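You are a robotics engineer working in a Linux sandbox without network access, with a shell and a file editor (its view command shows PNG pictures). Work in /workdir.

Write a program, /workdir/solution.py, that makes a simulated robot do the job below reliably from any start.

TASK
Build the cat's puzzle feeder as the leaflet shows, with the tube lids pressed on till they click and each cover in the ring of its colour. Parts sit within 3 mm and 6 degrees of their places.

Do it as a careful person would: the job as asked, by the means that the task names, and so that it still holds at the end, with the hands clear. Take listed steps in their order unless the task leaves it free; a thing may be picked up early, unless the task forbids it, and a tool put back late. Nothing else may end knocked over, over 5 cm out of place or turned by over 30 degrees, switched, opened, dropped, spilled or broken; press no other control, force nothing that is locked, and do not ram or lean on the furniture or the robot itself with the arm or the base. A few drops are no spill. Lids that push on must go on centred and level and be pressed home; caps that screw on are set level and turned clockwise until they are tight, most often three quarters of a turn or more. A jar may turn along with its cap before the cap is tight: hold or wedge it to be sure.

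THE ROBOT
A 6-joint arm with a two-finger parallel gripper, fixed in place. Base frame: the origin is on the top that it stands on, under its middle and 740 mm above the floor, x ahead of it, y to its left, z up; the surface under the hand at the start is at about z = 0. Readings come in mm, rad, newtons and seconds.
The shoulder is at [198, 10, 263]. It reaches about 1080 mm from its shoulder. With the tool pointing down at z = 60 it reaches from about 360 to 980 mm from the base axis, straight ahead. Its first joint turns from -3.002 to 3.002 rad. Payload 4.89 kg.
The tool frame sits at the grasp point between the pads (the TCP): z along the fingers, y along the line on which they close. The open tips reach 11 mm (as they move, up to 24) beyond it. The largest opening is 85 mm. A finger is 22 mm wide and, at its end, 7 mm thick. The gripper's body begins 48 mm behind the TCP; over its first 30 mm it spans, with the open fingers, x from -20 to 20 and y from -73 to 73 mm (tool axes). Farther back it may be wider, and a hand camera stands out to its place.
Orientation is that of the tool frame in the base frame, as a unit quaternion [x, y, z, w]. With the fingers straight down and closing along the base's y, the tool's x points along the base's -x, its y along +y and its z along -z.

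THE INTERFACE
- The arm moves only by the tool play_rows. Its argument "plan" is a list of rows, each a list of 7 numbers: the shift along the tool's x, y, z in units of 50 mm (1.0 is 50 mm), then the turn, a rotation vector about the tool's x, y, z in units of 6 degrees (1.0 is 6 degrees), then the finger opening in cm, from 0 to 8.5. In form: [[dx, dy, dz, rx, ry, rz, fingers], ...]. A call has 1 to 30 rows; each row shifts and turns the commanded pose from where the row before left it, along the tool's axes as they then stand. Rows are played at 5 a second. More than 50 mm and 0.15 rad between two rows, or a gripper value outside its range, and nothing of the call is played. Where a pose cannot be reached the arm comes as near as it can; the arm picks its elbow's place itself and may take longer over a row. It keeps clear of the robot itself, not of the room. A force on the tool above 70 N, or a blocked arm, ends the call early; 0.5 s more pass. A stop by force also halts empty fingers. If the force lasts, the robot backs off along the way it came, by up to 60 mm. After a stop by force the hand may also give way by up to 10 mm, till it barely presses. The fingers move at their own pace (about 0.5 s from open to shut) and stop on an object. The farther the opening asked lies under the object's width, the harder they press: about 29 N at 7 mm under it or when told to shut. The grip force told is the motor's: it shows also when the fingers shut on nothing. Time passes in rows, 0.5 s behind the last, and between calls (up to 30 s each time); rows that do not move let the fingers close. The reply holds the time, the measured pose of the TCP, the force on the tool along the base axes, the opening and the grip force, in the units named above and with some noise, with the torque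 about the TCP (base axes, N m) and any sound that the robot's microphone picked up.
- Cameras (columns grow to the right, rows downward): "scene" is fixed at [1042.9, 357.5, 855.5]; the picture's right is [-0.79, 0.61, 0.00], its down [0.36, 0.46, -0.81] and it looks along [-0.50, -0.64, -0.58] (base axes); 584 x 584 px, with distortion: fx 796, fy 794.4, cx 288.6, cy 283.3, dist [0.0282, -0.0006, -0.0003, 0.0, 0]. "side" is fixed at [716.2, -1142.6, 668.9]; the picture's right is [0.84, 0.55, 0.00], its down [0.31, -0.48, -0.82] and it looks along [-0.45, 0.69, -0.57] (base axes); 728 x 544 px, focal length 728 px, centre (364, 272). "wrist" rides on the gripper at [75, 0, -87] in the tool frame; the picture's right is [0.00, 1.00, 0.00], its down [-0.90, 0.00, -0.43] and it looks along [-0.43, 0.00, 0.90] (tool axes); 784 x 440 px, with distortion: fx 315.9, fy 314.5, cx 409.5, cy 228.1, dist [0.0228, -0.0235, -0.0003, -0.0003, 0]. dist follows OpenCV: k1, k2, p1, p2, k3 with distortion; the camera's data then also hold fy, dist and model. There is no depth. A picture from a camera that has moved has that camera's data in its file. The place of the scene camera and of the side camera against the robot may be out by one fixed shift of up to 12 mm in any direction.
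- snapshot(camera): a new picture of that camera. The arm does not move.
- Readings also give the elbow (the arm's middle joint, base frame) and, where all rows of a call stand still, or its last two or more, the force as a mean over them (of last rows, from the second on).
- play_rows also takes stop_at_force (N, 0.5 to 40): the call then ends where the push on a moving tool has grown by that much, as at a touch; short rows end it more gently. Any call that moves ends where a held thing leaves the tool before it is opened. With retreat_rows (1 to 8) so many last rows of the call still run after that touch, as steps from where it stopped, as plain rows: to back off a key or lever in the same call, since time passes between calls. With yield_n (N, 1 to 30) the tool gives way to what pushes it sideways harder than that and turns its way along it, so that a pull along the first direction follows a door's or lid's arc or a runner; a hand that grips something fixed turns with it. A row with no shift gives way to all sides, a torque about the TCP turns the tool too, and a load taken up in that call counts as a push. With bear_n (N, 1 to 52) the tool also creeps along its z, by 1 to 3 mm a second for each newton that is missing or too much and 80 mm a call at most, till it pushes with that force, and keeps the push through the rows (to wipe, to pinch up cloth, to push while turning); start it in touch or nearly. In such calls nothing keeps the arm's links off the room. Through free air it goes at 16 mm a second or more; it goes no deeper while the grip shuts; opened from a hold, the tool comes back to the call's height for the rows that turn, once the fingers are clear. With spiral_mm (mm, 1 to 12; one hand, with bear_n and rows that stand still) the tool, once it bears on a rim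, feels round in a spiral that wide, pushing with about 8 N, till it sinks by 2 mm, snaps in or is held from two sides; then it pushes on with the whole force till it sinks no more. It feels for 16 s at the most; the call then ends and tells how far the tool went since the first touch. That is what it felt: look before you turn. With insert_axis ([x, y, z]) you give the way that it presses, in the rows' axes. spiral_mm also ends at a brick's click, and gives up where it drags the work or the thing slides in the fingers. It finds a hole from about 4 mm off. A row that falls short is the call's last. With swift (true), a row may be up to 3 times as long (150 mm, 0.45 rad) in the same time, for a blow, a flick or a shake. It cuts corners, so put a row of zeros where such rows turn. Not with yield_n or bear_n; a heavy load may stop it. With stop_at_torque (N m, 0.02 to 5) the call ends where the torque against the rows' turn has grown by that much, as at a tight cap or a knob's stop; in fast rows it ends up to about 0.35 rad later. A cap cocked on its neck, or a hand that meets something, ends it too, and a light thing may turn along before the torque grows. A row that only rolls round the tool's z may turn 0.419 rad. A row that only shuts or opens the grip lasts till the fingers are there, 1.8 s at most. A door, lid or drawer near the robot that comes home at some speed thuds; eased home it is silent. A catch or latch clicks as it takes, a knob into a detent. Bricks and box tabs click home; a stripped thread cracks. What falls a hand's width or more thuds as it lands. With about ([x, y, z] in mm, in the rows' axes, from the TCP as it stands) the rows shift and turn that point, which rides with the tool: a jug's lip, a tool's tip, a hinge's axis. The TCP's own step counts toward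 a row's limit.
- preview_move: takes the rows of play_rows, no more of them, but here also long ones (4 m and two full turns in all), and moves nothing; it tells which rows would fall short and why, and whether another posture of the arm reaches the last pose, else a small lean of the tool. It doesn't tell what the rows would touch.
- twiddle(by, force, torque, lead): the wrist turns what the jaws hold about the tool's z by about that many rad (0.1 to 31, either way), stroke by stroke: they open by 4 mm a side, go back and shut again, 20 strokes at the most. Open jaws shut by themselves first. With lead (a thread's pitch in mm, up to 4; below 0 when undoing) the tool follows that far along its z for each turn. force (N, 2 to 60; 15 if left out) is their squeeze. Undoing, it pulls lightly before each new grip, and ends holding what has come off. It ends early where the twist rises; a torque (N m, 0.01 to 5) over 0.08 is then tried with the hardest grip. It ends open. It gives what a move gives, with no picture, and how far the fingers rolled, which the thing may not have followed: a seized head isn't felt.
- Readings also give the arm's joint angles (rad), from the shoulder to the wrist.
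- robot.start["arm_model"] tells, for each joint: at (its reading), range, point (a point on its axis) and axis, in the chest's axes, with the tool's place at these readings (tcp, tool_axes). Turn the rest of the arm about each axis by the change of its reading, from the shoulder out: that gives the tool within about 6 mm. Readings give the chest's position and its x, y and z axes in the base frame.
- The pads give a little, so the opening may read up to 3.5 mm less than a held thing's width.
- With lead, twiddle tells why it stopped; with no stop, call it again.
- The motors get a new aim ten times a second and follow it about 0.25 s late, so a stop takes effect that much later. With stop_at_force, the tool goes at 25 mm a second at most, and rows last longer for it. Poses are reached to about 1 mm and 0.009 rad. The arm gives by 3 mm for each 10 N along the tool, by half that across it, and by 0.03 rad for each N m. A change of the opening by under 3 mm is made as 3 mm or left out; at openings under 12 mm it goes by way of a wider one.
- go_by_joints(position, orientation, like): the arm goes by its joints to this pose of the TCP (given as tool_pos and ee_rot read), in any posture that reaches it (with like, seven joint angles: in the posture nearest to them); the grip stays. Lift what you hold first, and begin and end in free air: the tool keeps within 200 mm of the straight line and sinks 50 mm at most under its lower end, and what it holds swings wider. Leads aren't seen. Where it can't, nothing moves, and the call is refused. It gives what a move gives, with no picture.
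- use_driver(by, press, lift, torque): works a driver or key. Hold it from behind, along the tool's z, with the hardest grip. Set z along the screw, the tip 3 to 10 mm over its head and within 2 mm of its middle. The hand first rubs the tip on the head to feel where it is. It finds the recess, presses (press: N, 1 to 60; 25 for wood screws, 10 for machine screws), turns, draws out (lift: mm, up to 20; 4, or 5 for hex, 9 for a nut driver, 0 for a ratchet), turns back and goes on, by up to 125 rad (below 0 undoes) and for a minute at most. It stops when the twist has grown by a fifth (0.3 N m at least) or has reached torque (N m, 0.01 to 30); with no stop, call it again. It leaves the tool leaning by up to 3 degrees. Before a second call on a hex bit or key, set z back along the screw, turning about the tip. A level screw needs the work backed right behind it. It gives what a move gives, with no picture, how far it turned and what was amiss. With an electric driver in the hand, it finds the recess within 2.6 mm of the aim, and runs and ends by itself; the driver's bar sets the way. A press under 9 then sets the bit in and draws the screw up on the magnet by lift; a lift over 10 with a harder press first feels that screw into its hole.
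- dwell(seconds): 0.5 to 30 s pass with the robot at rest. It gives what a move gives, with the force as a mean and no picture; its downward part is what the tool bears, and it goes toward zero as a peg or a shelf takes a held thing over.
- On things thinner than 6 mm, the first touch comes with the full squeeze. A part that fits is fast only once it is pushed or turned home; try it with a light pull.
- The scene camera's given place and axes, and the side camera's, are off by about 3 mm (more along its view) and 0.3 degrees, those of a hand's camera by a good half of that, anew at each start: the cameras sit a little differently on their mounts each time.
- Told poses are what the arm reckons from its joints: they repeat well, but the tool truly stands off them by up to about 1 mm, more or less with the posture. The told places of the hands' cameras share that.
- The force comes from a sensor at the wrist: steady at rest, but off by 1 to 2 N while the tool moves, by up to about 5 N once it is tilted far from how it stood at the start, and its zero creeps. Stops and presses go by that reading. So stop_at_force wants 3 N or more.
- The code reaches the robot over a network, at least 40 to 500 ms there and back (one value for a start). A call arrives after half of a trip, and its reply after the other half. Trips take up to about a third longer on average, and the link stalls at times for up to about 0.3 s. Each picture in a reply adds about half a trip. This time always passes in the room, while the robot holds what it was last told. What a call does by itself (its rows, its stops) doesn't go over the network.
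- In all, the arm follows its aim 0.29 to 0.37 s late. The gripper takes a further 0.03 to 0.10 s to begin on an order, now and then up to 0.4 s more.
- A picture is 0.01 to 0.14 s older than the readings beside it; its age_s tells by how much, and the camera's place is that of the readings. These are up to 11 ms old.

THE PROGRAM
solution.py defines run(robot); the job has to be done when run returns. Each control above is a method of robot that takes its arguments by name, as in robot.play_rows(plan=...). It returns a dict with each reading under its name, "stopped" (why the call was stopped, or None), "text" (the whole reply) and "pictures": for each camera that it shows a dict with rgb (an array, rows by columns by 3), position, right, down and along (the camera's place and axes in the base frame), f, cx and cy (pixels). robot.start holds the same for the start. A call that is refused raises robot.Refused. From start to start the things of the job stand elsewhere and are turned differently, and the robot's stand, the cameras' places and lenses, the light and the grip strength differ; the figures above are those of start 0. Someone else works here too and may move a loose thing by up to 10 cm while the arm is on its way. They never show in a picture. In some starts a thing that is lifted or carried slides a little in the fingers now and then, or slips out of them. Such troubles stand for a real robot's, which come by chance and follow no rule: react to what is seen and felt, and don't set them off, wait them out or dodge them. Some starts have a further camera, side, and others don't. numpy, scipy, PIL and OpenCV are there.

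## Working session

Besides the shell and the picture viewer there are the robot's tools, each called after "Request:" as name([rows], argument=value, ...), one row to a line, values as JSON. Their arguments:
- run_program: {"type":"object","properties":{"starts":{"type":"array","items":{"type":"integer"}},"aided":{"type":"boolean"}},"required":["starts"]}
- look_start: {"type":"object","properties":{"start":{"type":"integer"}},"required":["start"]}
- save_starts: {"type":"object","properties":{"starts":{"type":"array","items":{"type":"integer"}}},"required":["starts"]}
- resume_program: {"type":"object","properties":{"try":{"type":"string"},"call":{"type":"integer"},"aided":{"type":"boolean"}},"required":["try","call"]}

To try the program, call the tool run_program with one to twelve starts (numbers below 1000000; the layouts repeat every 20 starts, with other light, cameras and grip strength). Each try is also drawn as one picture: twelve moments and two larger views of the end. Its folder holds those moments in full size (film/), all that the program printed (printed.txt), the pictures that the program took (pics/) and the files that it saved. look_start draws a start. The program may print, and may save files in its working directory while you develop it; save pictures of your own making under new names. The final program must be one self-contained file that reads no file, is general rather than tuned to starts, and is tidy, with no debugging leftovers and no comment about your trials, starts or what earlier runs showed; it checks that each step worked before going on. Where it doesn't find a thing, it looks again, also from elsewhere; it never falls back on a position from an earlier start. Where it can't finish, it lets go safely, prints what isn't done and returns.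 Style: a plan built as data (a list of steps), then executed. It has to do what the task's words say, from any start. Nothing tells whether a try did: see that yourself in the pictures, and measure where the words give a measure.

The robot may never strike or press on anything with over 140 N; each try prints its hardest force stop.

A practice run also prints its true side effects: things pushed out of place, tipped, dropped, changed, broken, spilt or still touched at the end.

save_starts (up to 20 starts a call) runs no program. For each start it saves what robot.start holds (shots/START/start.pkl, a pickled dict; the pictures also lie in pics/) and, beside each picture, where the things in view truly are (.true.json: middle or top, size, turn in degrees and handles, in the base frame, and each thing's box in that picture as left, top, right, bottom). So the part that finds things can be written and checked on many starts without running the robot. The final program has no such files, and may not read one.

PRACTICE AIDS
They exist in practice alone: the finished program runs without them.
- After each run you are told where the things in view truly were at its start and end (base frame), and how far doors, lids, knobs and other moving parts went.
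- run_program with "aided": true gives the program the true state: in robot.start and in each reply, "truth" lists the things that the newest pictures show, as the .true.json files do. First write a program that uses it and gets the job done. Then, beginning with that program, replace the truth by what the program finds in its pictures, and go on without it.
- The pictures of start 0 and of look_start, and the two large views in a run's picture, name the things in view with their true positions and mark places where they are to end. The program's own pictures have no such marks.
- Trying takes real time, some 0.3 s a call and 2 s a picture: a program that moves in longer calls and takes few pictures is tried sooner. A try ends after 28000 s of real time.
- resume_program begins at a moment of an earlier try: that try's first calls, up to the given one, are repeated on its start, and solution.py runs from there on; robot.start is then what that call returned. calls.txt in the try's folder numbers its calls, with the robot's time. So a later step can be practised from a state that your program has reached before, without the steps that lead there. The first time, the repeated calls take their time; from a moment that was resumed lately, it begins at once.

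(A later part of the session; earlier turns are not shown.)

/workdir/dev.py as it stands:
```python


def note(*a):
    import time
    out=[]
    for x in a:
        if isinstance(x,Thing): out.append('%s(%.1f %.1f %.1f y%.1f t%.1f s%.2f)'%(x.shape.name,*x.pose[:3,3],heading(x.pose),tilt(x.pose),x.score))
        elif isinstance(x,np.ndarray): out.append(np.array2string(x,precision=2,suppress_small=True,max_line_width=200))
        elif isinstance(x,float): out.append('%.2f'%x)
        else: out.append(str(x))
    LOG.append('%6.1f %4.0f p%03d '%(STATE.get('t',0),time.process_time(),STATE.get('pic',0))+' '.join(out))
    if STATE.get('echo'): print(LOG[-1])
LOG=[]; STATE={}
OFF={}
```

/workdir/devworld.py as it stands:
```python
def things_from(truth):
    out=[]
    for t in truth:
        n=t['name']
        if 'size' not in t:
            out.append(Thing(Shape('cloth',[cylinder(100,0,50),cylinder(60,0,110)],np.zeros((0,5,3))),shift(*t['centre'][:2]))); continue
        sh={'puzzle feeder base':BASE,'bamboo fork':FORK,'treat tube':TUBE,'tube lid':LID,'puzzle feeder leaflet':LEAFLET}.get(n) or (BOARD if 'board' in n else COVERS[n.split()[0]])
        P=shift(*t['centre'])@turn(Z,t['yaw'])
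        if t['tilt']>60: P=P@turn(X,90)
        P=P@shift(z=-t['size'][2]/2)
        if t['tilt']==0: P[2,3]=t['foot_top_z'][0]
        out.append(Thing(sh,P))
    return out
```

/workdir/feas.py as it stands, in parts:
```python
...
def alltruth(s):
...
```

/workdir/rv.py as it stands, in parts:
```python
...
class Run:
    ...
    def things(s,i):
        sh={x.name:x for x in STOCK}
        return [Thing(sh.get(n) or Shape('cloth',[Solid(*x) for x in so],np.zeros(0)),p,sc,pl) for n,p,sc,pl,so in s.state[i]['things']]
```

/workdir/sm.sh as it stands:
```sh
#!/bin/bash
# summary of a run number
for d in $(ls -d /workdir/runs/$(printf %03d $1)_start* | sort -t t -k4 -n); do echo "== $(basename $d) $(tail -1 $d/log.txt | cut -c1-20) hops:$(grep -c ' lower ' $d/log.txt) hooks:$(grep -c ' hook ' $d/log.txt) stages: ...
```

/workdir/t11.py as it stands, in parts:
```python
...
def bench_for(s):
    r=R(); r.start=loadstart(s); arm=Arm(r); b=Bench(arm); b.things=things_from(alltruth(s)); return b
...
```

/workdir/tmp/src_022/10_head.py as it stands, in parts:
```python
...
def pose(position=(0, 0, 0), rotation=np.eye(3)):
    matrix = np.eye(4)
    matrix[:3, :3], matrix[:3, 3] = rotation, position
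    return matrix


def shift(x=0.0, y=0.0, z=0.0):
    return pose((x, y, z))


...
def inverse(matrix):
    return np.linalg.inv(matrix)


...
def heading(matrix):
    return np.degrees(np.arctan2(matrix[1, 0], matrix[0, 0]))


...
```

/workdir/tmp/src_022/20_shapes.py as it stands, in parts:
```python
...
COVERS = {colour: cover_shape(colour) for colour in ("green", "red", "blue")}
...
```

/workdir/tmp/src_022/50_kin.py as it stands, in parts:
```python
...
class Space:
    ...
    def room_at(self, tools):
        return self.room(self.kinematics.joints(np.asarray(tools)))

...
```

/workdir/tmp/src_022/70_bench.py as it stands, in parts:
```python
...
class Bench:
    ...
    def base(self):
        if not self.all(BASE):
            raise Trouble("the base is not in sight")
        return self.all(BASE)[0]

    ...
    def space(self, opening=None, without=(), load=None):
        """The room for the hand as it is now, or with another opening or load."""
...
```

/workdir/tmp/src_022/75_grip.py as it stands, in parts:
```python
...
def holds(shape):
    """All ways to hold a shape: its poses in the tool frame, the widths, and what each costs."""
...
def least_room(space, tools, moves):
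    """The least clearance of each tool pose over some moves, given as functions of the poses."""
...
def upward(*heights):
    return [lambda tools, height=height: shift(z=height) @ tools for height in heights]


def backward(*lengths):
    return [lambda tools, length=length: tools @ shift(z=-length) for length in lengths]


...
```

```bash
cd /workdir && cp -r src tmp/src_022 && ./sm.sh 22 120 9; grep "green cover(" runs/022_start14/log.txt | cut -c1-170 | head -5; grep -B4 -A7 "did not shut" runs/022_start14/log.txt runs/022_start18/log.txt | cut -d/ -f3- | cut -c9-160|grep -v "base\|board"; sed -n '/STEP tube 2 1/,/STEP tube 3/p' runs/022_start19/log.txt | grep -v "measure base\|confirms" | cut -c1-150 | head -50
```

```text
== 022_start12  878.7  109 p121 END hops:10 hooks:4 stages:2
 795.0  103 p109 in hand 0.66 SLID [ 3.94  0.09 -3.82] [ 0.01 13.16 -0.67]
 798.4  103 p109 TROUBLE the blue cover has slid in the fingers
 798.4  104 p110 in hand 0.44 SLID [ 3.68  0.07 -3.29] [ 0.01 13.27 -1.32]
 801.8  104 p111 in hand 0.64 SLID [-0.69 -0.07  0.71] [ 0.22 -0.2  -1.08]
== 022_start14  987.0  131 p154 END hops:9 hooks:3 stages:2
 259.7   70 p039 TROUBLE the fork slipped out
 631.0  105 p092 TROUBLE the fingers did not shut on the lid
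 796.3  117 p119 TROUBLE no green cover within reach
 839.6  121 p128 TROUBLE no green cover within reach
 883.0  124 p137 TROUBLE no green cover within reach
== 022_start15  794.6  101 p112 END hops:10 hooks:3 stages:1
== 022_start16  804.8  109 p113 END hops:10 hooks:3 stages:1
== 022_start18  997.3  111 p129 END hops:10 hooks:3 stages:2
 616.7   91 p080 TROUBLE the fingers did not shut on the lid
 661.5   95 p087 TROUBLE the lid slipped out
== 022_start19  878.7  121 p139 END hops:17 hooks:3 stages:3
 372.6   82 p060 TROUBLE tube 2 does not go in
 391.0   84 p065 in hand 0.64 SLID [-0.92  1.54 -1.21] [ 0.73  0.44 87.54]
 397.9   85 p066 in hand 0.66 SLID [-0.82  1.5  -1.43] [ 0.73  0.3  87.42]
  37.2   31 p009 found green cover green cover(148.5 -1006.2 -0.4 y0.0 t1.3 s0.37)
 247.8   70 p038 measure green cover(148.5 -1006.2 -0.4 y0.0 t1.3 s0.37) green cover(148.6 -1007.0 -1.1 y0.0 t0.0 s0.82) 2
 293.3   76 p045 measure green cover(148.6 -1007.0 -1.1 y0.0 t0.0 s0.82) green cover(148.8 -1006.6 0.1 y-0.0 t0.0 s0.63) 2
 796.3  116 p119 measure green cover(148.8 -1006.6 0.1 y-0.0 t0.0 s0.63) green cover(149.3 -1006.0 -0.6 y-0.0 t0.0 s0.70) 6
 839.6  120 p128 measure green cover(149.3 -1006.0 -0.6 y-0.0 t0.0 s0.70) green cover(148.7 -1006.6 -0.7 y-0.0 t0.0 s0.70) 2
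 620.4  104 p092 confirms 0.87 1.00
 620.4  105 p092 measure lid(431.9 -222.7 13.0 y0.0 t0.0 s0.75) lid(432.2 -223.9 12.0 y0.0 t0.0 s0.82) 2
 620.4  105 p092 grip lid(470.2 -298.6 8.9 y-1.3 t25.0 s0.84) lean 24.99 rel 0.00 hold [ 0.   -0.   24.19]
 628.0  105 p092 closed 34.40 [-0.33  0.93  0.57]
 631.0  105 p092 TROUBLE the fingers did not shut on the lid
 647.3  106 p096 measure lid(432.2 -223.9 12.0 y0.0 t0.0 s0.82) lid(432.1 -223.2 12.2 y0.0 t0.0 s0.82) 4
 647.3  107 p096 found lid lid(542.6 -311.6 -0.4 y-0.0 t0.0 s0.86)
 647.3  107 p096 STEP lid 2 2
 658.6  108 p098 measure lid(542.6 -311.6 -0.4 y-0.0 t0.0 s0.86) lid(542.5 -312.5 0.2 y-0.0 t0.0 s0.86) 2
 658.6  108 p098 confirms 0.89 1.00
 658.6  108 p098 measure lid(432.1 -223.2 12.2 y0.0 t0.0 s0.82) lid(432.1 -224.0 12.3 y0.0 t0.0 s0.79) 2

 605.5   91 p080 measure lid(580.4 -299.4 0.0 y0.1 t0.0 s0.82) lid(580.0 -299.4 -0.1 y0.1 t0.0 s0.82) 2
 605.5   91 p080 confirms 0.86 1.00
 605.5   91 p080 grip lid(580.0 -299.4 -0.1 y0.1 t0.0 s0.82) lean 0.00 rel 0.00 hold [ 0.   -0.   24.19]
 613.4   91 p080 closed 34.90 [ 0.72 -0.39  0.35]
 616.7   91 p080 TROUBLE the fingers did not shut on the lid
 635.7   92 p084 measure lid(458.2 -166.5 11.9 y-0.0 t0.0 s0.70) lid(458.1 -166.9 12.2 y-0.0 t0.0 s0.86) 2
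 635.7   93 p084 found lid lid(623.6 -338.8 0.1 y-0.0 t0.0 s0.86)
 635.7   93 p084 STEP lid 2 2
 648.4   94 p086 measure lid(623.6 -338.8 0.1 y-0.0 t0.0 s0.86) lid(623.4 -338.9 -0.0 y-0.0 t0.0 s0.85) 2
 648.4   94 p086 confirms 0.87 1.00
 648.4   94 p086 grip lid(623.4 -338.9 -0.0 y-0.0 t0.0 s0.85) lean 0.00 rel 0.00 hold [ 0.   -0.   24.19]
 656.9   94 p086 closed 43.20 [-0.22 -0.51 -0.04]
 290.0   74 p049 STEP tube 2 1
 298.2   75 p051 measure tube(499.8 -299.9 0.0 y58.4 t1.6 s0.47) tube(499.2 -299.8 -1.4 y57.8 t0.0 s0.51) 2
 298.2   76 p051 measure lid(572.1 -413.7 0.3 y-0.0 t0.0 s0.83) lid(572.7 -412.8 0.9 y0.0 t0.0 s0.85) 2
 298.2   76 p051 measure lid(423.0 -386.9 9.8 y2.5 t23.8 s0.75) lid(423.7 -386.9 9.8 y2.8 t25.1 s0.79) 2
 298.2   76 p051 grip tube(499.2 -299.8 -1.4 y57.8 t0.0 s0.51) lean 0.00 rel 0.00 hold [ 0.   -0.   78.38]
 305.0   76 p051 closed 38.00 [ 1.65  0.08 -0.35]
 306.7   76 p052 in hand 0.59  [ 0.92 -0.04 -1.87] [ 0.04  0.43 -0.03]
 311.9   77 p053 in hand 0.63  [-0.62  1.57 -1.7 ] [ 0.59  0.39 86.1 ]
 319.6   78 p054 in hand 0.61  [-0.63  1.5  -1.72] [ 0.65  0.18 86.62]
 323.2   78 p054 lower [0. 0.] [-0.58  0.14 13.04] [-0.4  0.1  1.1]
 325.1   79 p055 in hand 0.61  [-0.63  1.53 -1.73] [ 0.63  0.23 86.71]
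 328.7   79 p055 lower [1.3 0. ] [-0.24 -0.42 13.15] [0.  0.6 1. ]
 330.6   79 p056 in hand 0.61  [-0.64  1.52 -1.73] [ 0.62  0.24 87.  ]
 334.2   79 p056 lower [-1.3  0. ] [-0.86 -0.12 12.95] [-0.3  0.   1.1]
 335.1   79 p056 push [-0.86 -0.12 12.85] [-0.5  0.3  2.9] False
 335.9   79 p056 push [-0.36 -0.62 13.05] [-1.7  1.   7.7] False
 336.8   79 p056 push [-0.46 -0.12 12.75] [-1.7  0.6 11.6] False
 339.6   80 p057 in hand 0.61  [-0.62  1.51 -1.76] [ 0.62  0.25 87.25]
 343.3   80 p057 lower [0.  1.3] [-0.44 -0.14 12.78] [ 0.1 -0.1  1. ]
 344.3   80 p057 push [-0.14 -0.34 12.68] [-1.2  0.5  5.9] False
 345.2   80 p057 push [-0.14 -0.04 12.58] [-1.5  0.4  7.6] False
 346.0   80 p057 push [ 0.16 -0.54 12.68] [-2.5  0.4 12.2] False
 348.8   81 p058 in hand 0.61  [-0.63  1.52 -1.76] [ 0.59  0.24 87.37]
 352.4   81 p058 lower [ 0.  -1.3] [ 0.57 -0.04 13.08] [-0.1  0.2  1.1]
 354.4   81 p059 in hand 0.61  [-0.66  1.51 -1.72] [ 0.59  0.23 87.46]
 358.1   82 p059 lower [2.6 0. ] [ 0.24  0.49 12.74] [-0.5  0.5  1. ]
 359.0   82 p059 push [ 0.24  0.29 12.64] [-0.6  0.5  2.9] False
 359.9   82 p059 push [-0.16 -0.91 12.74] [0.4 1.3 7.7] False
 360.7   82 p059 push [ 0.14 -0.41 12.64] [-0.3  0.6 11.7] False
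 363.5   82 p060 in hand 0.61  [-0.61  1.52 -1.77] [ 0.63  0.28 87.56]
 367.1   82 p060 lower [-2.6  0. ] [ 0.35 -0.69 12.99] [-0.6  0.5  1.1]
 368.0   82 p060 push [-0.35  0.31 12.79] [-0.3  0.6  2.6] False
 368.9   82 p060 push [ 0.35 -0.59 12.79] [-1.2  1.6  8. ] False
 372.6   82 p060 TROUBLE tube 2 does not go in
 391.0   83 p064 measure lid(423.7 -386.9 9.8 y2.8 t25.1 s0.79) lid(422.4 -386.3 9.8 y2.9 t25.4 s0.84) 3
 391.0   84 p064 measure fork(305.3 -457.0 5.9 y91.0 t0.0 s0.76) fork(305.0 -457.1 6.1 y90.8 t0.0 s0.64) 3
 391.0   84 p064 in seat fork 4 [-0.22 -0.31  0.19] 0.00 0.54
 391.0   84 p064 STEP tube 2 2
 391.0   84 p065 in hand 0.64 SLID [-0.92  1.54 -1.21] [ 0.73  0.44 87.54]
 391.0   84 p065 stage at [ 540. -540.    0.] 0.00
 397.9   85 p066 in hand 0.66 SLID [-0.82  1.5  -1.43] [ 0.73  0.3  87.42]
 403.9   85 p066 set down 0.11
 412.2   86 p068 measure tube(540.7 -540.5 0.0 y-164.9 t0.0 s0.51) tube(540.6 -540.5 -0.8 y-83.3 t0.0 s0.49) 2
 412.2   86 p068 measure lid(572.7 -412.8 0.9 y0.0 t0.0 s0.85) lid(572.0 -413.0 -0.7 y0.0 t0.0 s0.83) 2
 412.2   86 p068 grip tube(540.6 -540.5 -0.8 y-83.3 t0.0 s0.49) lean 0.01 rel 0.00 hold [ 0.   -0.   78.38]
 422.0   86 p068 closed 38.00 [-0.92 -0.21  0.41]
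 423.6   87 p069 in hand 0.63  [-0.53  0.01 -1.23] [-0.09  0.24 -0.15]
 428.2   88 p070 in hand 0.65  [-0.57 -0.02 -1.2 ] [-0.13  0.23 -0.08]
 433.6   88 p071 in hand 0.57  [-0.46 -0.04 -1.28] [-0.11  0.3  -0.13]
 438.8   89 p071 lower [0. 0.] [ 0.09 -0.19  0.36] [-0.8  0.2  1.5]
```

```bash
cd /workdir && export OMP_NUM_THREADS=1 OPENBLAS_NUM_THREADS=1 && cat > t41.py <<'E'
from rv import *
from t11 import bench_for
import sys
r=Run(22,14); b=bench_for(14); T=r.things(119); b.things=T; b.cloth=[t for t in T if t.shape.name=='cloth'][0]
print([(t.shape.name,t.pose[:3,3].round(),round(heading(t.pose)),round(t.score,2)) for t in T if not t.placed])
sh=COVERS['green']; th=[t for t in T if t.shape is sh][0]; seat=b.base.pose@shift(78,-42,17); K=b.arm.kinematics
poses,widths,costs=holds(sh); tools=th.pose@inverse(poses)
lean=np.degrees(np.arccos(np.clip(-tools[:,2,2],-1,1))); tools=tools[lean<85]; lean=lean[lean<85]
for drop in ('','leaflet'):
    b.things=[t for t in T if t.shape.name!=drop]
    w=b.space(29.7); s2=b.space(17.7,without=[th])
    r0=w.room_at(tools); r1=least_room(w,tools,backward(0,12,25,40,60)); r2=least_room(s2,tools,upward(0,12,25)); r3=b.space(22.7).room_at(tools)
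    ok=(r1>1.5)&(r2>1.5)
    print(drop,(r0>-999).sum(),(r0>1.5).sum(),(r1>1.5).sum(),ok.sum(),(ok&(r3>1.5)).sum(),sorted(set(lean[ok].round())),r0.max())
E
python3 t41.py | sed 's/np.float64//g'; grep "leaflet" runs/022_start14/log.txt | cut -c1-150; python3 -c "
from feas import alltruth
print([t for t in alltruth(14) if 'leaf' in t['name']])"
```

```text
[('cloth', array([0., 0., 0.]), 0, 0.0), ('base', array([ 329., -563.,   -0.]), 90, 0.8), ('board', array([ 345., -833.,   -1.]), 90, 0.74), ('board', array([ 347., -244.,    0.]), 111, 0.85), ('leaflet', array([  48., -588.,    4.]), 88, 0.73), ('green cover', array([  149., -1007.,     0.]), 0, 0.63), ('red cover', array([ 389., -748.,    6.]), -1, 0.76), ('blue cover', array([ 491., -674.,   -1.]), 0, 0.71)]
 465 0 0 0 0 [] -0.134610852698142
leaflet 465 0 0 0 0 [] -56.969260686043725
  37.2   28 p009 found leaflet leaflet(47.8 -587.8 4.4 y87.7 t0.1 s0.73)
 796.3  116 p119 measure leaflet(47.8 -587.8 4.4 y87.7 t0.1 s0.73) leaflet(48.4 -587.8 4.4 y87.6 t0.1 s0.71) 3
 839.6  120 p128 measure leaflet(48.4 -587.8 4.4 y87.6 t0.1 s0.71) leaflet(51.1 -583.0 4.4 y87.2 t0.1 s0.65) 2
[{'name': 'puzzle feeder leaflet', 'centre': [42, -550.0, 133], 'size': [420, 193, 265], 'yaw': 90, 'tilt': 0, 'foot_top_z': [0, 265]}]
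```

```bash
cd /workdir; ls; wc -l src/*.py; cat build.sh; cat t41.py
```

```text
build.sh
cl.py
common.py
cover.py
dev.py
devlib.py
devres.py
devrun.py
devworld.py
ds.py
e1.py
e2.py
e3.py
e4.py
e5.py
e6.py
ed.py
feas.py
fm.py
hand_ds.py
mk.sh
mkres.py
mont.py
pics
runs
rv.py
shots
sm.sh
sol.py
solution.py
src
start0
t1.py
t10.py
t11.py
t12.py
t13.py
t14.py
t15.py
t16.py
t17.py
t18.py
t19.py
t2.py
t20.py
t21.py
t22.py
t23.py
t24.py
t25.py
t26.py
t27.py
t28.py
t29.py
t3.py
t30.py
t31.py
t32.py
t33.py
t34.py
t35.py
t36.py
t37.py
t38.py
t39.py
t4.py
t40.py
t41.py
t5.py
t6.py
t7.py
t8.py
t9.py
tmp
tube_ds.py
x1.py
x2.py
x3.py
x4.py
  120 src/10_head.py
  228 src/20_shapes.py
  118 src/30_view.py
  110 src/40_fit.py
  229 src/45_find.py
  211 src/50_kin.py
  144 src/60_arm.py
  220 src/70_bench.py
  135 src/75_grip.py
  459 src/80_build.py
 1974 total
#!/bin/bash
cd /workdir; cat src/*.py dev.py $2 > ${1:-solution.py}
from rv import *
from t11 import bench_for
import sys
r=Run(22,14); b=bench_for(14); T=r.things(119); b.things=T; b.cloth=[t for t in T if t.shape.name=='cloth'][0]
print([(t.shape.name,t.pose[:3,3].round(),round(heading(t.pose)),round(t.score,2)) for t in T if not t.placed])
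sh=COVERS['green']; th=[t for t in T if t.shape is sh][0]; seat=b.base.pose@shift(78,-42,17); K=b.arm.kinematics
poses,widths,costs=holds(sh); tools=th.pose@inverse(poses)
lean=np.degrees(np.arccos(np.clip(-tools[:,2,2],-1,1))); tools=tools[lean<85]; lean=lean[lean<85]
for drop in ('','leaflet'):
    b.things=[t for t in T if t.shape.name!=drop]
    w=b.space(29.7); s2=b.space(17.7,without=[th])
    r0=w.room_at(tools); r1=least_room(w,tools,backward(0,12,25,40,60)); r2=least_room(s2,tools,upward(0,12,25)); r3=b.space(22.7).room_at(tools)
    ok=(r1>1.5)&(r2>1.5)
    print(drop,(r0>-999).sum(),(r0>1.5).sum(),(r1>1.5).sum(),ok.sum(),(ok&(r3>1.5)).sum(),sorted(set(lean[ok].round())),r0.max())
```

```bash
cd /workdir; cat src/10_head.py src/20_shapes.py src/50_kin.py
```

```text
"""Builds the cat's puzzle feeder: forks into the base, tubes onto the forks, lids, covers.

Parts are found by matching edge models to the hand camera's pictures. Grips and ways are
chosen with a model of the arm and the table. Lengths are in mm, in the robot's base frame.
"""
from dataclasses import dataclass, field, replace
from functools import cache, cached_property
from itertools import permutations

import cv2
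import numpy as np
from scipy.spatial.transform import Rotation

X, Y, Z = np.eye(3)


# ---------------------------------------------------------------- poses (4 x 4 matrices)

def pose(position=(0, 0, 0), rotation=np.eye(3)):
    matrix = np.eye(4)
    matrix[:3, :3], matrix[:3, 3] = rotation, position
    return matrix


def shift(x=0.0, y=0.0, z=0.0):
    return pose((x, y, z))


def turn(axis, degrees):
    return pose(rotation=Rotation.from_rotvec(np.radians(degrees) * axis).as_matrix())


def inverse(matrix):
    return np.linalg.inv(matrix)


def transform(matrix, points):
    """Points (..., n, 3) moved by poses (..., 4, 4)."""
    return points @ np.swapaxes(matrix[..., :3, :3], -1, -2) + matrix[..., None, :3, 3]


def twist(step):
    """The pose of a shift and a rotation vector, given as six numbers."""
    return pose(step[:3], Rotation.from_rotvec(step[3:]).as_matrix())


def difference(start, end):
    """Shift and rotation vector from one pose to another, in the axes of the first."""
    step = inverse(start) @ end
    return np.r_[step[:3, 3], Rotation.from_matrix(step[:3, :3]).as_rotvec()]


def between(start, end, share):
    return start @ twist(share * difference(start, end))


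def heading(matrix):
    return np.degrees(np.arctan2(matrix[1, 0], matrix[0, 0]))


def tilt(matrix):
    return np.degrees(np.arccos(np.clip(matrix[2, 2], -1, 1)))


def distance(a, b):
    return np.linalg.norm(a[:3, 3] - b[:3, 3])


def unit(vectors):
    return vectors / np.maximum(np.linalg.norm(vectors, axis=-1, keepdims=True), 1e-9)


def hand(yaw, lean=0.0):
    """Fingers down, the camera looking toward yaw; lean swings the fingers toward the camera."""
    return turn(Z, yaw) @ turn(Y, 180 + lean)


@dataclass
class Solid:
    """A box whose upright edges may be rounded, up to a cylinder."""
    pose: np.ndarray
    half: tuple
    rounding: float = 0.0

    def moved(self, by):
        return Solid(by @ self.pose, self.half, self.rounding)

    def distance(self, points):
        q = np.abs((points - self.pose[:3, 3]) @ self.pose[:3, :3]) - self.half
        x, y, z = q[..., 0] + self.rounding, q[..., 1] + self.rounding, q[..., 2]
        flat = np.hypot(np.maximum(x, 0), np.maximum(y, 0)) + np.minimum(np.maximum(x, y), 0)
        flat -= self.rounding
        return np.hypot(np.maximum(flat, 0), np.maximum(z, 0)) + np.minimum(np.maximum(flat, z), 0)

    def hides(self, points, eye):
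        """Which points it hides from an eye."""
        toward, gone = unit(eye - points), np.full(len(points), 1.5)
        for _ in range(10):
            gap = self.distance(points + gone[:, None] * toward)
            gone = np.minimum(gone + np.maximum(gap, 0), np.linalg.norm(eye - points, axis=1))
        return gap < 0.7

    def hull(self):
        """Points whose convex hull is the solid."""
        angles = np.radians(np.arange(11.25, 360, 22.5))
        out = np.c_[np.cos(angles), np.sin(angles)]
        rim = np.sign(out) * (np.array(self.half[:2]) - self.rounding) + self.rounding * out
        ends = [np.c_[rim, np.full(len(rim), side * self.half[2])] for side in (-1, 1)]
        return transform(self.pose, np.vstack(ends))


def box(x, y, z, rounding=0.0):
    """A solid from its ranges along the three axes."""
    limits = np.array([x, y, z], float)
    return Solid(pose(limits.mean(1)), tuple(np.ptp(limits, axis=1) / 2), rounding)


def cylinder(radius, low, high):
    return box((-radius, radius), (-radius, radius), (low, high), radius)


# ---------------------------------------------------------------- what the things look like

ALWAYS = np.zeros(3)


def straight(start, end, first=ALWAYS, second=None, step=3.0):
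    """Samples of an edge, as rows of point, stretch of the edge and three face normals.

    A sample is seen where its first or second face is turned to the eye, and its third too.
    """
    start, end = np.array(start, float), np.array(end, float)
    count = max(round(np.linalg.norm(end - start) / step), 2)
    points = start + np.outer((np.arange(count) + 1) / (count + 1), end - start)
    faces = first, first if second is None else second, ALWAYS
    return np.array([[point, (end - start) / count, *faces] for point in points])


def circle(radius, z, first=None, second=None, third=None, count=48):
    """Samples of a level circle. Faces are given in degrees: 0 is outward, 90 is up."""
    angles = np.linspace(0, 2 * np.pi, count, endpoint=False)
    out = np.c_[np.cos(angles), np.sin(angles), 0 * angles]
    faces = [0 * out if face is None else np.cos(np.radians(face)) * out + np.sin(np.radians(face)) * Z
             for face in (first, first if second is None else second, third)]
    return np.stack([radius * out + z * Z, np.cross(Z, out) * 2 * np.pi * radius / count, *faces], 1)


def rim(radius, z, upper, lower, count=48):
    """A circle between two faces that is an edge only as part of the outline."""
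    return np.vstack([circle(radius, z, upper, third=lower + 180, count=count),
                      circle(radius, z, lower, third=upper + 180, count=count)])


def rectangle(x, y, z, corner=0.0, step=3.0):
    """The sides of a level rectangle that faces up, without its rounded corners."""
    return np.vstack([straight((x[0] + corner, side, z), (x[1] - corner, side, z), Z, step=step) for side in y]
                     + [straight((side, y[0] + corner, z), (side, y[1] - corner, z), Z, step=step) for side in x])


def moved(edges, by):
    edges = edges @ by[:3, :3].T
    edges[:, 0] += by[:3, 3]
    return edges


@dataclass(eq=False)
class Shape:
    """A kind of thing. Its frame has the origin under its middle and z upward."""
    name: str
    solids: list                    # what the hand must keep clear of
    edges: np.ndarray               # see straight()
    barrels: list = field(default_factory=list)     # (axis samples, radius): outlines of round parts
    colour: str = "edges"
    spots: list = field(default_factory=list)       # points that show the colour
    round: bool = False             # its body is round about z
    period: float = 180.0           # the turn about z after which it looks the same; 0 for any
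    rests: list = field(default_factory=list)       # ways of lying, other than upright
    pinches: list = field(default_factory=list)     # (width, yaws, height, depths of the finger tips)
    topples: tuple = (0,)           # tilts from which it falls onto its foot
    sure: float = 0.5               # the score from which a find is beyond doubt
    slant: float = 10.0             # the lean of the fingers up to which it is seated without a new grip
    entry: float = 0.0              # how deep it goes into its seat
    recess: float = 0.0             # how deep other things may lie in it

    def outline(self, eyes):
        """Edge points, their directions and which are seen, for eyes (n, 3) in its frame."""
        eyes = eyes.astype(np.float32)
        points, along, *faces = np.moveaxis(self.edges.astype(np.float32), 1, 0)
        least = 0.04 * np.linalg.norm(eyes, axis=1, keepdims=True)
        facing = [(eyes @ face.T - np.sum(points * face, 1) > least) | ~face.any(1) for face in faces]
        seen = (facing[0] | facing[1]) & facing[2]
        size = (len(eyes), len(points), 3)
        parts = [(np.broadcast_to(points, size), np.broadcast_to(along, size), seen)]
        for line, radius in self.barrels:
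            line, stretch = line[:, 0].astype(np.float32), line[0, 1].astype(np.float32)
            axis = unit(stretch)
            across = eyes - line[0] - np.outer((eyes - line[0]) @ axis, axis)
            near = np.minimum(radius / np.linalg.norm(across, axis=1, keepdims=True), 1)
            for side in (-1, 1):
                out = near * unit(across) + side * np.sqrt(1 - near ** 2) * np.cross(axis, unit(across))
                side_line = line + radius * out[:, None]
                parts.append((side_line, np.broadcast_to(stretch, side_line.shape),
                              np.repeat(near < 0.6, len(line), 1)))
        return [np.concatenate(column, 1) for column in zip(*parts)]

    @cached_property
    def hull(self):
        return np.vstack([solid.hull() for solid in self.solids])

    @cached_property
    def balls(self):
        """Points on its surface, as balls without size."""
        low, high = (np.vstack([solid.hull()[first:first + 16] for solid in self.solids]) for first in (0, 16))
        points = np.linspace(low, high, int(np.ptp(self.hull[:, 2]) / 30) + 2)[:, ::2].reshape(-1, 3)
        return np.c_[points, np.ones(len(points))]

    @cached_property
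    def middle(self):
        return (self.hull.min(0) + self.hull.max(0)) / 2

    def thinned(self, count):
        """The same shape with about so many edge samples."""
        every = max(round(len(self.edges) / count), 1)
        return replace(self, edges=self.edges[::every],
                       barrels=[(line[every // 2::every], radius) for line, radius in self.barrels
                                if len(line) > every // 2])


BASE_TOP, SLOT_FLOOR, BOARD_TOP, POCKET_FLOOR = 24.0, 6.0, 12.0, 6.0
SLOTS = [(x, 40.0) for x in (-93.0, -31.0, 31.0, 93.0)]
WELLS = [(x, -42.0) for x in (-78.0, 0.0, 78.0)]
FORK_HEIGHT, TUBE_HEIGHT, PIN_HEIGHT, LID_HEIGHT = 115.0, 78.0, 56.0, 13.0
ALL_ROUND = range(0, 360, 15)
TUBE_FOOT, LID_FOOT, COVER_FOOT = 54.0, 122.0, 17.0       # heights in the finished feeder


def base_shape():
    edges = [rectangle((-124.7, 124.7), (-79.8, 79.8), BASE_TOP, corner=16, step=8)]
    edges += [rectangle((x - 8.5, x + 8.5), (y - 15.5, y + 15.5), BASE_TOP) for x, y in SLOTS]
    edges += [moved(circle(radius, BASE_TOP, 90, count=36), shift(*well))
              for well in WELLS for radius in (22.55, 29, 33.9)]
    spots = [(x, y, BASE_TOP) for x in (-112, -62, 0, 62, 112) for y in (4, 68)]
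    return Shape("base", [box((-125, 125), (-80, 80), (0, BASE_TOP), 12)], np.vstack(edges),
                 colour="wood", spots=spots, period=360, recess=BASE_TOP - COVER_FOOT)


def fork_shape():
    top, notch = FORK_HEIGHT, FORK_HEIGHT - 14
    edges = []
    for sy in (-1, 1):
        edges += [straight((-8, 15 * sy, top), (8, 15 * sy, top), Z, sy * Y, step=2),
                  straight((-8, 15 * sy, 2), (8, 15 * sy, 2), -Z, sy * Y, step=4),
                  straight((-8, 6.5 * sy, top), (8, 6.5 * sy, top), Z, step=4),
                  straight((8 * sy, -15, 2), (8 * sy, 15, 2), -Z, sy * X, step=5),
                  straight((8 * sy, -3.5, notch), (8 * sy, 3.5, notch), sy * X)]
        for sx in (-1, 1):
            edges += [straight((8 * sx, 15 * sy, 6), (8 * sx, 15 * sy, top), sx * X, sy * Y, step=6),
                      straight((8 * sx, 6.5 * sy, top), (8 * sx, 15 * sy, top), Z, sx * X, step=2),
                      straight((8 * sx, 3.5 * sy, notch), (8 * sx, 3.5 * sy, top - 3), sx * X, step=3.5)]
    return Shape("fork", [box((-8, 8), (-15, 15), (0, top))], np.vstack(edges), colour="wood",
                 spots=[(0, y, z) for y in (-9, 9) for z in (20, 50, 80, 108)],
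                 rests=[turn(Y, 90), turn(X, 90)],
                 slant=32, entry=18,
                 pinches=[(width, yaws, height, (12, 5)) for height in (100, 62, 20)
                          for width, yaws in ((16, (90, 270)), (30, (0, 180)))])


def tube_shape():
    edges = [circle(19.2, TUBE_HEIGHT, 90, 0), circle(17.2, TUBE_HEIGHT, 90), rim(18.5, 1.5, 0, -90, 30)]
    barrels = [(straight((0, 0, 4), (0, 0, TUBE_HEIGHT), step=4), 18.8)]
    for side in (-90, 90):
        pin = shift(z=PIN_HEIGHT) @ turn(Y, side)
        edges += [moved(np.vstack([rim(2.9, 29.1, 90, 0, 12), rim(5.7, 21.1, 90, 0, 18),
                                   rim(5.7, 18.4, 0, -90, 18)]), pin)]
        barrels += [(moved(straight((0, 0, 23), (0, 0, 29.5), step=1.5), pin), 2.9)]
    return Shape("tube", [cylinder(19, 0, TUBE_HEIGHT),
                          box((-29.5, 29.5), (-3, 3), (PIN_HEIGHT - 3, PIN_HEIGHT + 3))],
                 np.vstack(edges), barrels, colour="glass",
                 spots=[(x, y, z) for x, y in ((-8, -8), (8, 8), (8, -8)) for z in (30, 48, 66)],
                 round=True, rests=[turn(X, 90)], sure=0.35, entry=14,
                 pinches=[(38, (0, 180), 66, (10, 5)), (38, ALL_ROUND, 66, (10, 5)),
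                          (38, range(0, 360, 30), 36, (10, 5))])


def lid_shape():
    """Its rim is rounded and looks different in each light, so only its outline and its hole count."""
    edges = [circle(20.8, LID_HEIGHT, 90, third=225), rim(21.65, 11.7, 45, 0), circle(21.6, 0, 0, -90),
             circle(19.5, 0, -90)]
    for upper, lower, up in ((LID_HEIGHT, 11, 90), (11, LID_HEIGHT, -90)):
        edges += [circle(7.7, upper, up, third=0, count=30), circle(7.7, lower, 180, third=up, count=30)]
    return Shape("lid", [cylinder(21.7, 0, LID_HEIGHT)], np.vstack(edges),
                 barrels=[(straight((0, 0, 0), (0, 0, LID_HEIGHT)), 21.65)], colour="orange",
                 spots=list(circle(15, LID_HEIGHT - 1, count=8)[:, 0]), round=True, period=0,
                 rests=[turn(X, angle) for angle in (25, 180, 155, 90)], sure=0.6, topples=(0, 30, 60), entry=10,
                 pinches=[(43.3, ALL_ROUND, 8, (5.5, 4, 2.5)), (43.3, range(0, 360, 30), 4, (4, 2.5))])


def cover_shape(colour):
    edges = [circle(26.8, 6.5, 0, -90), circle(27, 10.8, 70), circle(7.05, 40, 90, count=30),
             circle(22, 0, -90)]
    return Shape(colour + " cover", [cylinder(27, 0, 13), cylinder(20, 13, 16), cylinder(14, 16, 19), cylinder(9, 19, 40)],
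                 np.vstack(edges), barrels=[(straight((0, 0, 24), (0, 0, 36)), 8.5)], colour=colour,
                 spots=list(circle(18, 14, count=8)[:, 0]) + [(0, 0, 35)], round=True, period=0,
                 rests=[turn(X, 122)], topples=(0, 20, 35), slant=32, entry=7,
                 pinches=[(17.7, ALL_ROUND, 32, (9, 5))])


def board_shape():
    return Shape("board", [box((-130, 130), (-90, 90), (0, BOARD_TOP), 8)],
                 rectangle((-130, 130), (-90, 90), BOARD_TOP, corner=12, step=8), colour="slate",
                 spots=[(x, y, BOARD_TOP) for x in (-115, -45, 45, 115) for y in (-72, 0, 76)],
                 recess=BOARD_TOP - POCKET_FLOOR)


def leaflet_shape():
    panel = shift(y=-96) @ turn(X, 60.5)
    return Shape("leaflet", [box((-210, 210), (3, 304), (-5, 1)).moved(panel),
                             box((-150, 150), (-60, 96), (0, 60)), box((-110, 110), (0, 96), (0, 170))],
                 moved(rectangle((-210, 210), (0, 304), 0, step=10), panel), period=360, sure=0.4,
                 spots=[(panel @ shift(x, y))[:3, 3] for x in (-160, -50, 50, 160) for y in (50, 150, 250)])


BASE, FORK, TUBE, LID = base_shape(), fork_shape(), tube_shape(), lid_shape()
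BOARD, LEAFLET = board_shape(), leaflet_shape()
COVERS = {colour: cover_shape(colour) for colour in ("green", "red", "blue")}


@dataclass(eq=False)
class Thing:
    shape: Shape
    pose: np.ndarray
    score: float = 0.0
    placed: bool = False
    checked: bool = False           # seen from close by
    tries: int = 0                  # how often the hand has gone for it

    @property
    def middle(self):
        return transform(self.pose, self.shape.middle[None])[0]

    @property
    def solids(self):
        return [solid.moved(self.pose) for solid in self.shape.solids]


def solids_of(things, *without):
    return [solid for thing in things if thing not in without for solid in thing.solids]


# ---------------------------------------------------------------- the arm as a model

class Kinematics:
    """The six joints in the posture that the arm works in: elbow up, wrist ahead."""

    def __init__(self, start):
        model = start["arm_model"]
        used = [i for i, (low, high) in enumerate(model["range"]) if high > low]
        chest = np.array(start["chest position"])
        points = np.array(model["point"])[used] + chest
        axes = np.array(model["axis"])[used]
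        tcp = np.array(model["tcp"]) + chest
        side = axes[1]
        self.origin = points[0]
        self.offsets = (points[1:5] - self.origin) @ side
        self.upper = np.linalg.norm(np.cross(points[2] - points[1], side))
        self.fore = np.linalg.norm(np.cross(points[3] - points[2], side))
        self.wrist = abs((tcp - points[4]) @ axes[4])
        self.tool = abs((tcp - points[4]) @ axes[5])
        self.limits = np.array(model["range"])[used]
        self.limits += [0.05, -0.05]
        self.limits[2], self.limits[4] = (0.17, 2.775), (0.35, np.pi - 0.35)
        self.refused = []       # joint angles to which the arm would not go

    def joints(self, tools, margin=0.03):
        """Joint angles for tool poses (n, 4, 4), with nan where there are none.

        Without a margin to the joints' limits, poses near refused ones count too.
        """
        x, z = tools[:, :3, 0], tools[:, :3, 2]
        centre = tools[:, :3, 3] - self.tool * z - self.origin
        with np.errstate(invalid="ignore"):
            q1 = np.arctan2(centre[:, 1], centre[:, 0])
            q1 -= np.arcsin(self.offsets[3] / np.hypot(centre[:, 0], centre[:, 1]))
            ahead = np.c_[np.cos(q1), np.sin(q1), 0 * q1]
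            side = np.cross(Z, ahead)
            link = unit(np.cross(z, side))
            wrist = centre - self.wrist * link
            out, up = np.sum(wrist * ahead, 1), wrist[:, 2]
            q3 = np.arccos((out ** 2 + up ** 2 - self.upper ** 2 - self.fore ** 2)
                           / (2 * self.upper * self.fore))
            q2 = np.arctan2(out, up)
            q2 -= np.arctan2(self.fore * np.sin(q3), self.upper + self.fore * np.cos(q3))
            q4 = q2 + q3 + np.arctan2(link[:, 2], np.sum(link * ahead, 1))
            q5 = np.arccos(np.sum(z * side, 1))
            q6 = np.arctan2(np.sum(x * np.cross(link, z), 1), -np.sum(x * link, 1))
            q = np.c_[q1, q2, q3, q4, q5, q6]
            q[~np.all((q >= self.limits[:, 0] + margin) & (q <= self.limits[:, 1] - margin), 1)] = np.nan
            for refused in self.refused if margin > 0 else ():
                q[np.abs(q - refused).max(1) < 0.25] = np.nan
        return q

    def chain(self, q):
        """Tool poses and the links, as (from, to, radius), for joint angles (n, 6)."""
        ahead = np.c_[np.cos(q[:, 0]), np.sin(q[:, 0]), np.zeros(len(q))]
        side = np.cross(Z, ahead)

        def toward(angle):
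            return np.sin(angle)[:, None] * ahead + np.cos(angle)[:, None] * Z

        elbow = self.origin + self.upper * toward(q[:, 1])
        wrist = elbow + self.fore * toward(q[:, 1] + q[:, 2])
        link = toward(q[:, 1] + q[:, 2] - q[:, 3] + np.pi / 2)
        z = np.cos(q[:, 4:5]) * side + np.sin(q[:, 4:5]) * np.cross(side, link)
        x = -np.cos(q[:, 5:6]) * link + np.sin(q[:, 5:6]) * np.cross(link, z)
        upper, fore, _, outer = (offset * side for offset in self.offsets)
        centre = wrist + outer + self.wrist * link
        tools = np.tile(np.eye(4), (len(q), 1, 1))
        tools[:, :3] = np.stack([x, np.cross(z, x), z, centre + self.tool * z], -1)
        links = [(self.origin + 0 * side, self.origin + 1.05 * upper, 62),
                 (self.origin + upper, elbow + upper, 54),
                 (elbow + fore, wrist + fore, 42),
                 (elbow + fore, elbow + 1.05 * upper, 60),
                 (wrist - 20 * side, wrist + outer, 43),
                 (wrist + outer - 15 * link, centre + 10 * link, 43),
                 (centre - 20 * z, centre + (self.tool - 115) * z, 43)]
        return tools, links


def finger_reach(opening):
    """How far the finger tips stand beyond the TCP; they swing forward as they shut."""
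    return 11 + 0.92 * (np.sqrt(57.15 ** 2 - (opening / 2 - 4.85) ** 2) - 43)


def hand_balls(opening):
    """The gripper and its camera as balls (x, y, z, radius) in the tool frame."""
    tip, gap, outer = finger_reach(opening), opening / 2, 50 + 0.12 * opening
    balls = [(x, gap + 3.6, tip - z, 3.6) for x in (-7.6, 0, 7.6) for z in (3.6, 10, 17, 24, 31)]
    balls += [(x, gap + y, tip, 0) for x in (-11, 11) for y in (0, 7)]
    balls += [(0, gap + 7.5, tip - z, 7.5) for z in (19, 27, 35)]
    balls += [(x, gap + y, tip - z, 11) for x in (-6, 6) for y, z in ((9, 46), (23, 52))]
    balls += [(x, y * outer, z, 15) for x in (-6, 6) for y in (0.6, 1) for z in (-60, -80)]
    balls += [(75, y, -97, 20) for y in (8, 26)] + [(48, 10, -110, 20)]
    balls += [(x, -y, z, radius) for x, y, z, radius in balls]
    return np.array(balls + [(0, 0, -70, 22), (0, 0, -100, 38)])


def segment_distance(points, start, end):
    """From points (n, m, 3) to n segments."""
    line, offset = (end - start)[:, None], points - start[:, None]
    share = np.clip(np.sum(offset * line, -1) / np.sum(line * line, -1), 0, 1)
    return np.linalg.norm(offset - share[..., None] * line, axis=-1)


STAND = [box((-300, 150), (-212, 212), (70, 100)), cylinder(76, 100, 185).moved(shift(60)),
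         box((-300, -42), (-330, -110), (150, 600))]
ARM_MARGIN = 10.0
CARRY = 150.0           # a height that clears the parts and the finished feeder


class Space:
    """Tells how much room the arm, its hand and a load have among a set of solids."""

    def __init__(self, kinematics, solids, opening, load=(), carry=CARRY):
        self.kinematics, self.solids, self.carry = kinematics, list(solids) + STAND, carry
        self.balls = np.vstack([hand_balls(opening), *load])
        self.middles = np.array([solid.pose[:3, 3] for solid in self.solids])
        self.reaches = np.array([np.abs(solid.pose[:3, :3]) @ solid.half for solid in self.solids])

    def room(self, q):
        """The least clearance, up to 40, for each set of joint angles; negative where it is nan."""
        valid = ~np.isnan(q[:, 0])
        room = np.full(len(q), -1000.0)
        if not valid.any():
            return room
        tools, links = self.kinematics.chain(q[valid])
        groups = [(transform(tools, self.balls[:, :3]), self.balls[:, 3])]
        gaps = [segment_distance(groups[0][0], a, b) - self.balls[:, 3] - radius for a, b, radius in links[:3]]
        for a, b, radius in links[1:]:
            count = int(np.linalg.norm(a[0] - b[0]) / 35) + 2
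            groups.append((np.linspace(a, b, count, axis=1), radius + ARM_MARGIN))
        for points, radii in groups:
            low, high = points.min((0, 1)) - np.max(radii) - 40, points.max((0, 1)) + np.max(radii) + 40
            near = np.all((self.middles + self.reaches > low) & (self.middles - self.reaches < high), 1)
            gaps += [self.solids[i].distance(points) - radii for i in np.flatnonzero(near)]
            gaps.append(points[..., 2] - radii)
        room[valid] = np.min([gap.min(1) for gap in gaps], 0).clip(max=40)
        return room

    def room_at(self, tools):
        return self.room(self.kinematics.joints(np.asarray(tools)))

    def room_along(self, start, end):
        """The least clearance on the straight line between two tool poses."""
        count = int(distance(start, end) / 8) + 3
        return self.room_at([between(start, end, s) for s in np.linspace(0, 1, count)]).min()

    def sweep(self, a, b):
        """Joint angles from a to b, so close that no part of the arm skips an obstacle."""
        span = np.abs(b - a) @ [900, 900, 550, 350, 350, 120]
        return np.linspace(a, b, int(span / 14) + 2)

    def way(self, start, goal):
        """Joint angles that lead from one tool pose to another with room to spare, or None."""
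        ends = self.kinematics.joints(np.array([start, goal]), margin=-0.04)
        if np.isnan(ends).any():
            return None
        room = self.room(ends)

        def clear(corners, wanted):
            q = np.vstack([self.sweep(a, b) for a, b in zip(corners, corners[1:])])
            tcp = self.kinematics.chain(q)[0][:, :3, 3]
            needed = np.full(len(q), wanted)
            for end, end_room in zip((start, goal), room):
                away = np.linalg.norm(tcp - end[:3, 3], axis=1)
                needed = np.minimum(needed, end_room - 1.5 + 0.1 * away)
            return np.all(self.room(q[::6]) >= needed[::6]) and np.all(self.room(q) >= needed)

        for wanted in (25.0, 10.0):
            for stops in self.detours(start, goal):
                passed = self.kinematics.joints(np.reshape(stops, (-1, 4, 4)), margin=0.001)
                corners = np.vstack([ends[0], passed, ends[1]])
                if not np.isnan(corners).any() and clear(corners, wanted):
                    return corners
        return None

    def detours(self, start, goal):
        """Lists of poses to pass through: over everything that may stand on the table first.

        A load stays low as long as it can, so that it would not fall far.
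        """
        def lowest(tool):
            return np.min(transform(tool, self.balls[:, :3])[:, 2] - self.balls[:, 3])

        def raised(tool, height):
            return shift(z=max(height - lowest(tool), 0)) @ tool

        def backed(tool):
            return tool @ shift(z=-90)

        away = (start - goal)[:3, 3] * [1, 1, 0]
        if distance(start, goal) < 130:
            yield []
        if self.carry < CARRY:
            for back in (100, 150):
                if np.linalg.norm(away) > back + 40 and lowest(goal) > self.carry + 40:
                    before = shift(*back * unit(away)) @ goal
                    yield [raised(start, self.carry), shift(z=self.carry - lowest(goal)) @ before, before]
            yield [raised(start, self.carry), raised(goal, self.carry)]
        for height in (CARRY, 210, 300):
            yield [raised(start, height), raised(goal, height)]
            yield [raised(backed(start), height), raised(backed(goal), height)]
        yield []
        middle = (start[:3, 3] + goal[:3, 3]) / 2
        hubs = [pose((x, y, z)) @ hand(yaw) for z in (280, 380) for x in (430, 560)
                for y in (np.clip(middle[1], -650, -300), -480) for yaw in (-50, -140, 40)]
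        for hub in hubs:
            for first in (raised(start, 250), backed(start), raised(start, 130), start):
                for last in (raised(goal, 250), backed(goal), raised(goal, 130), goal):
                    yield [first, hub, last]
```

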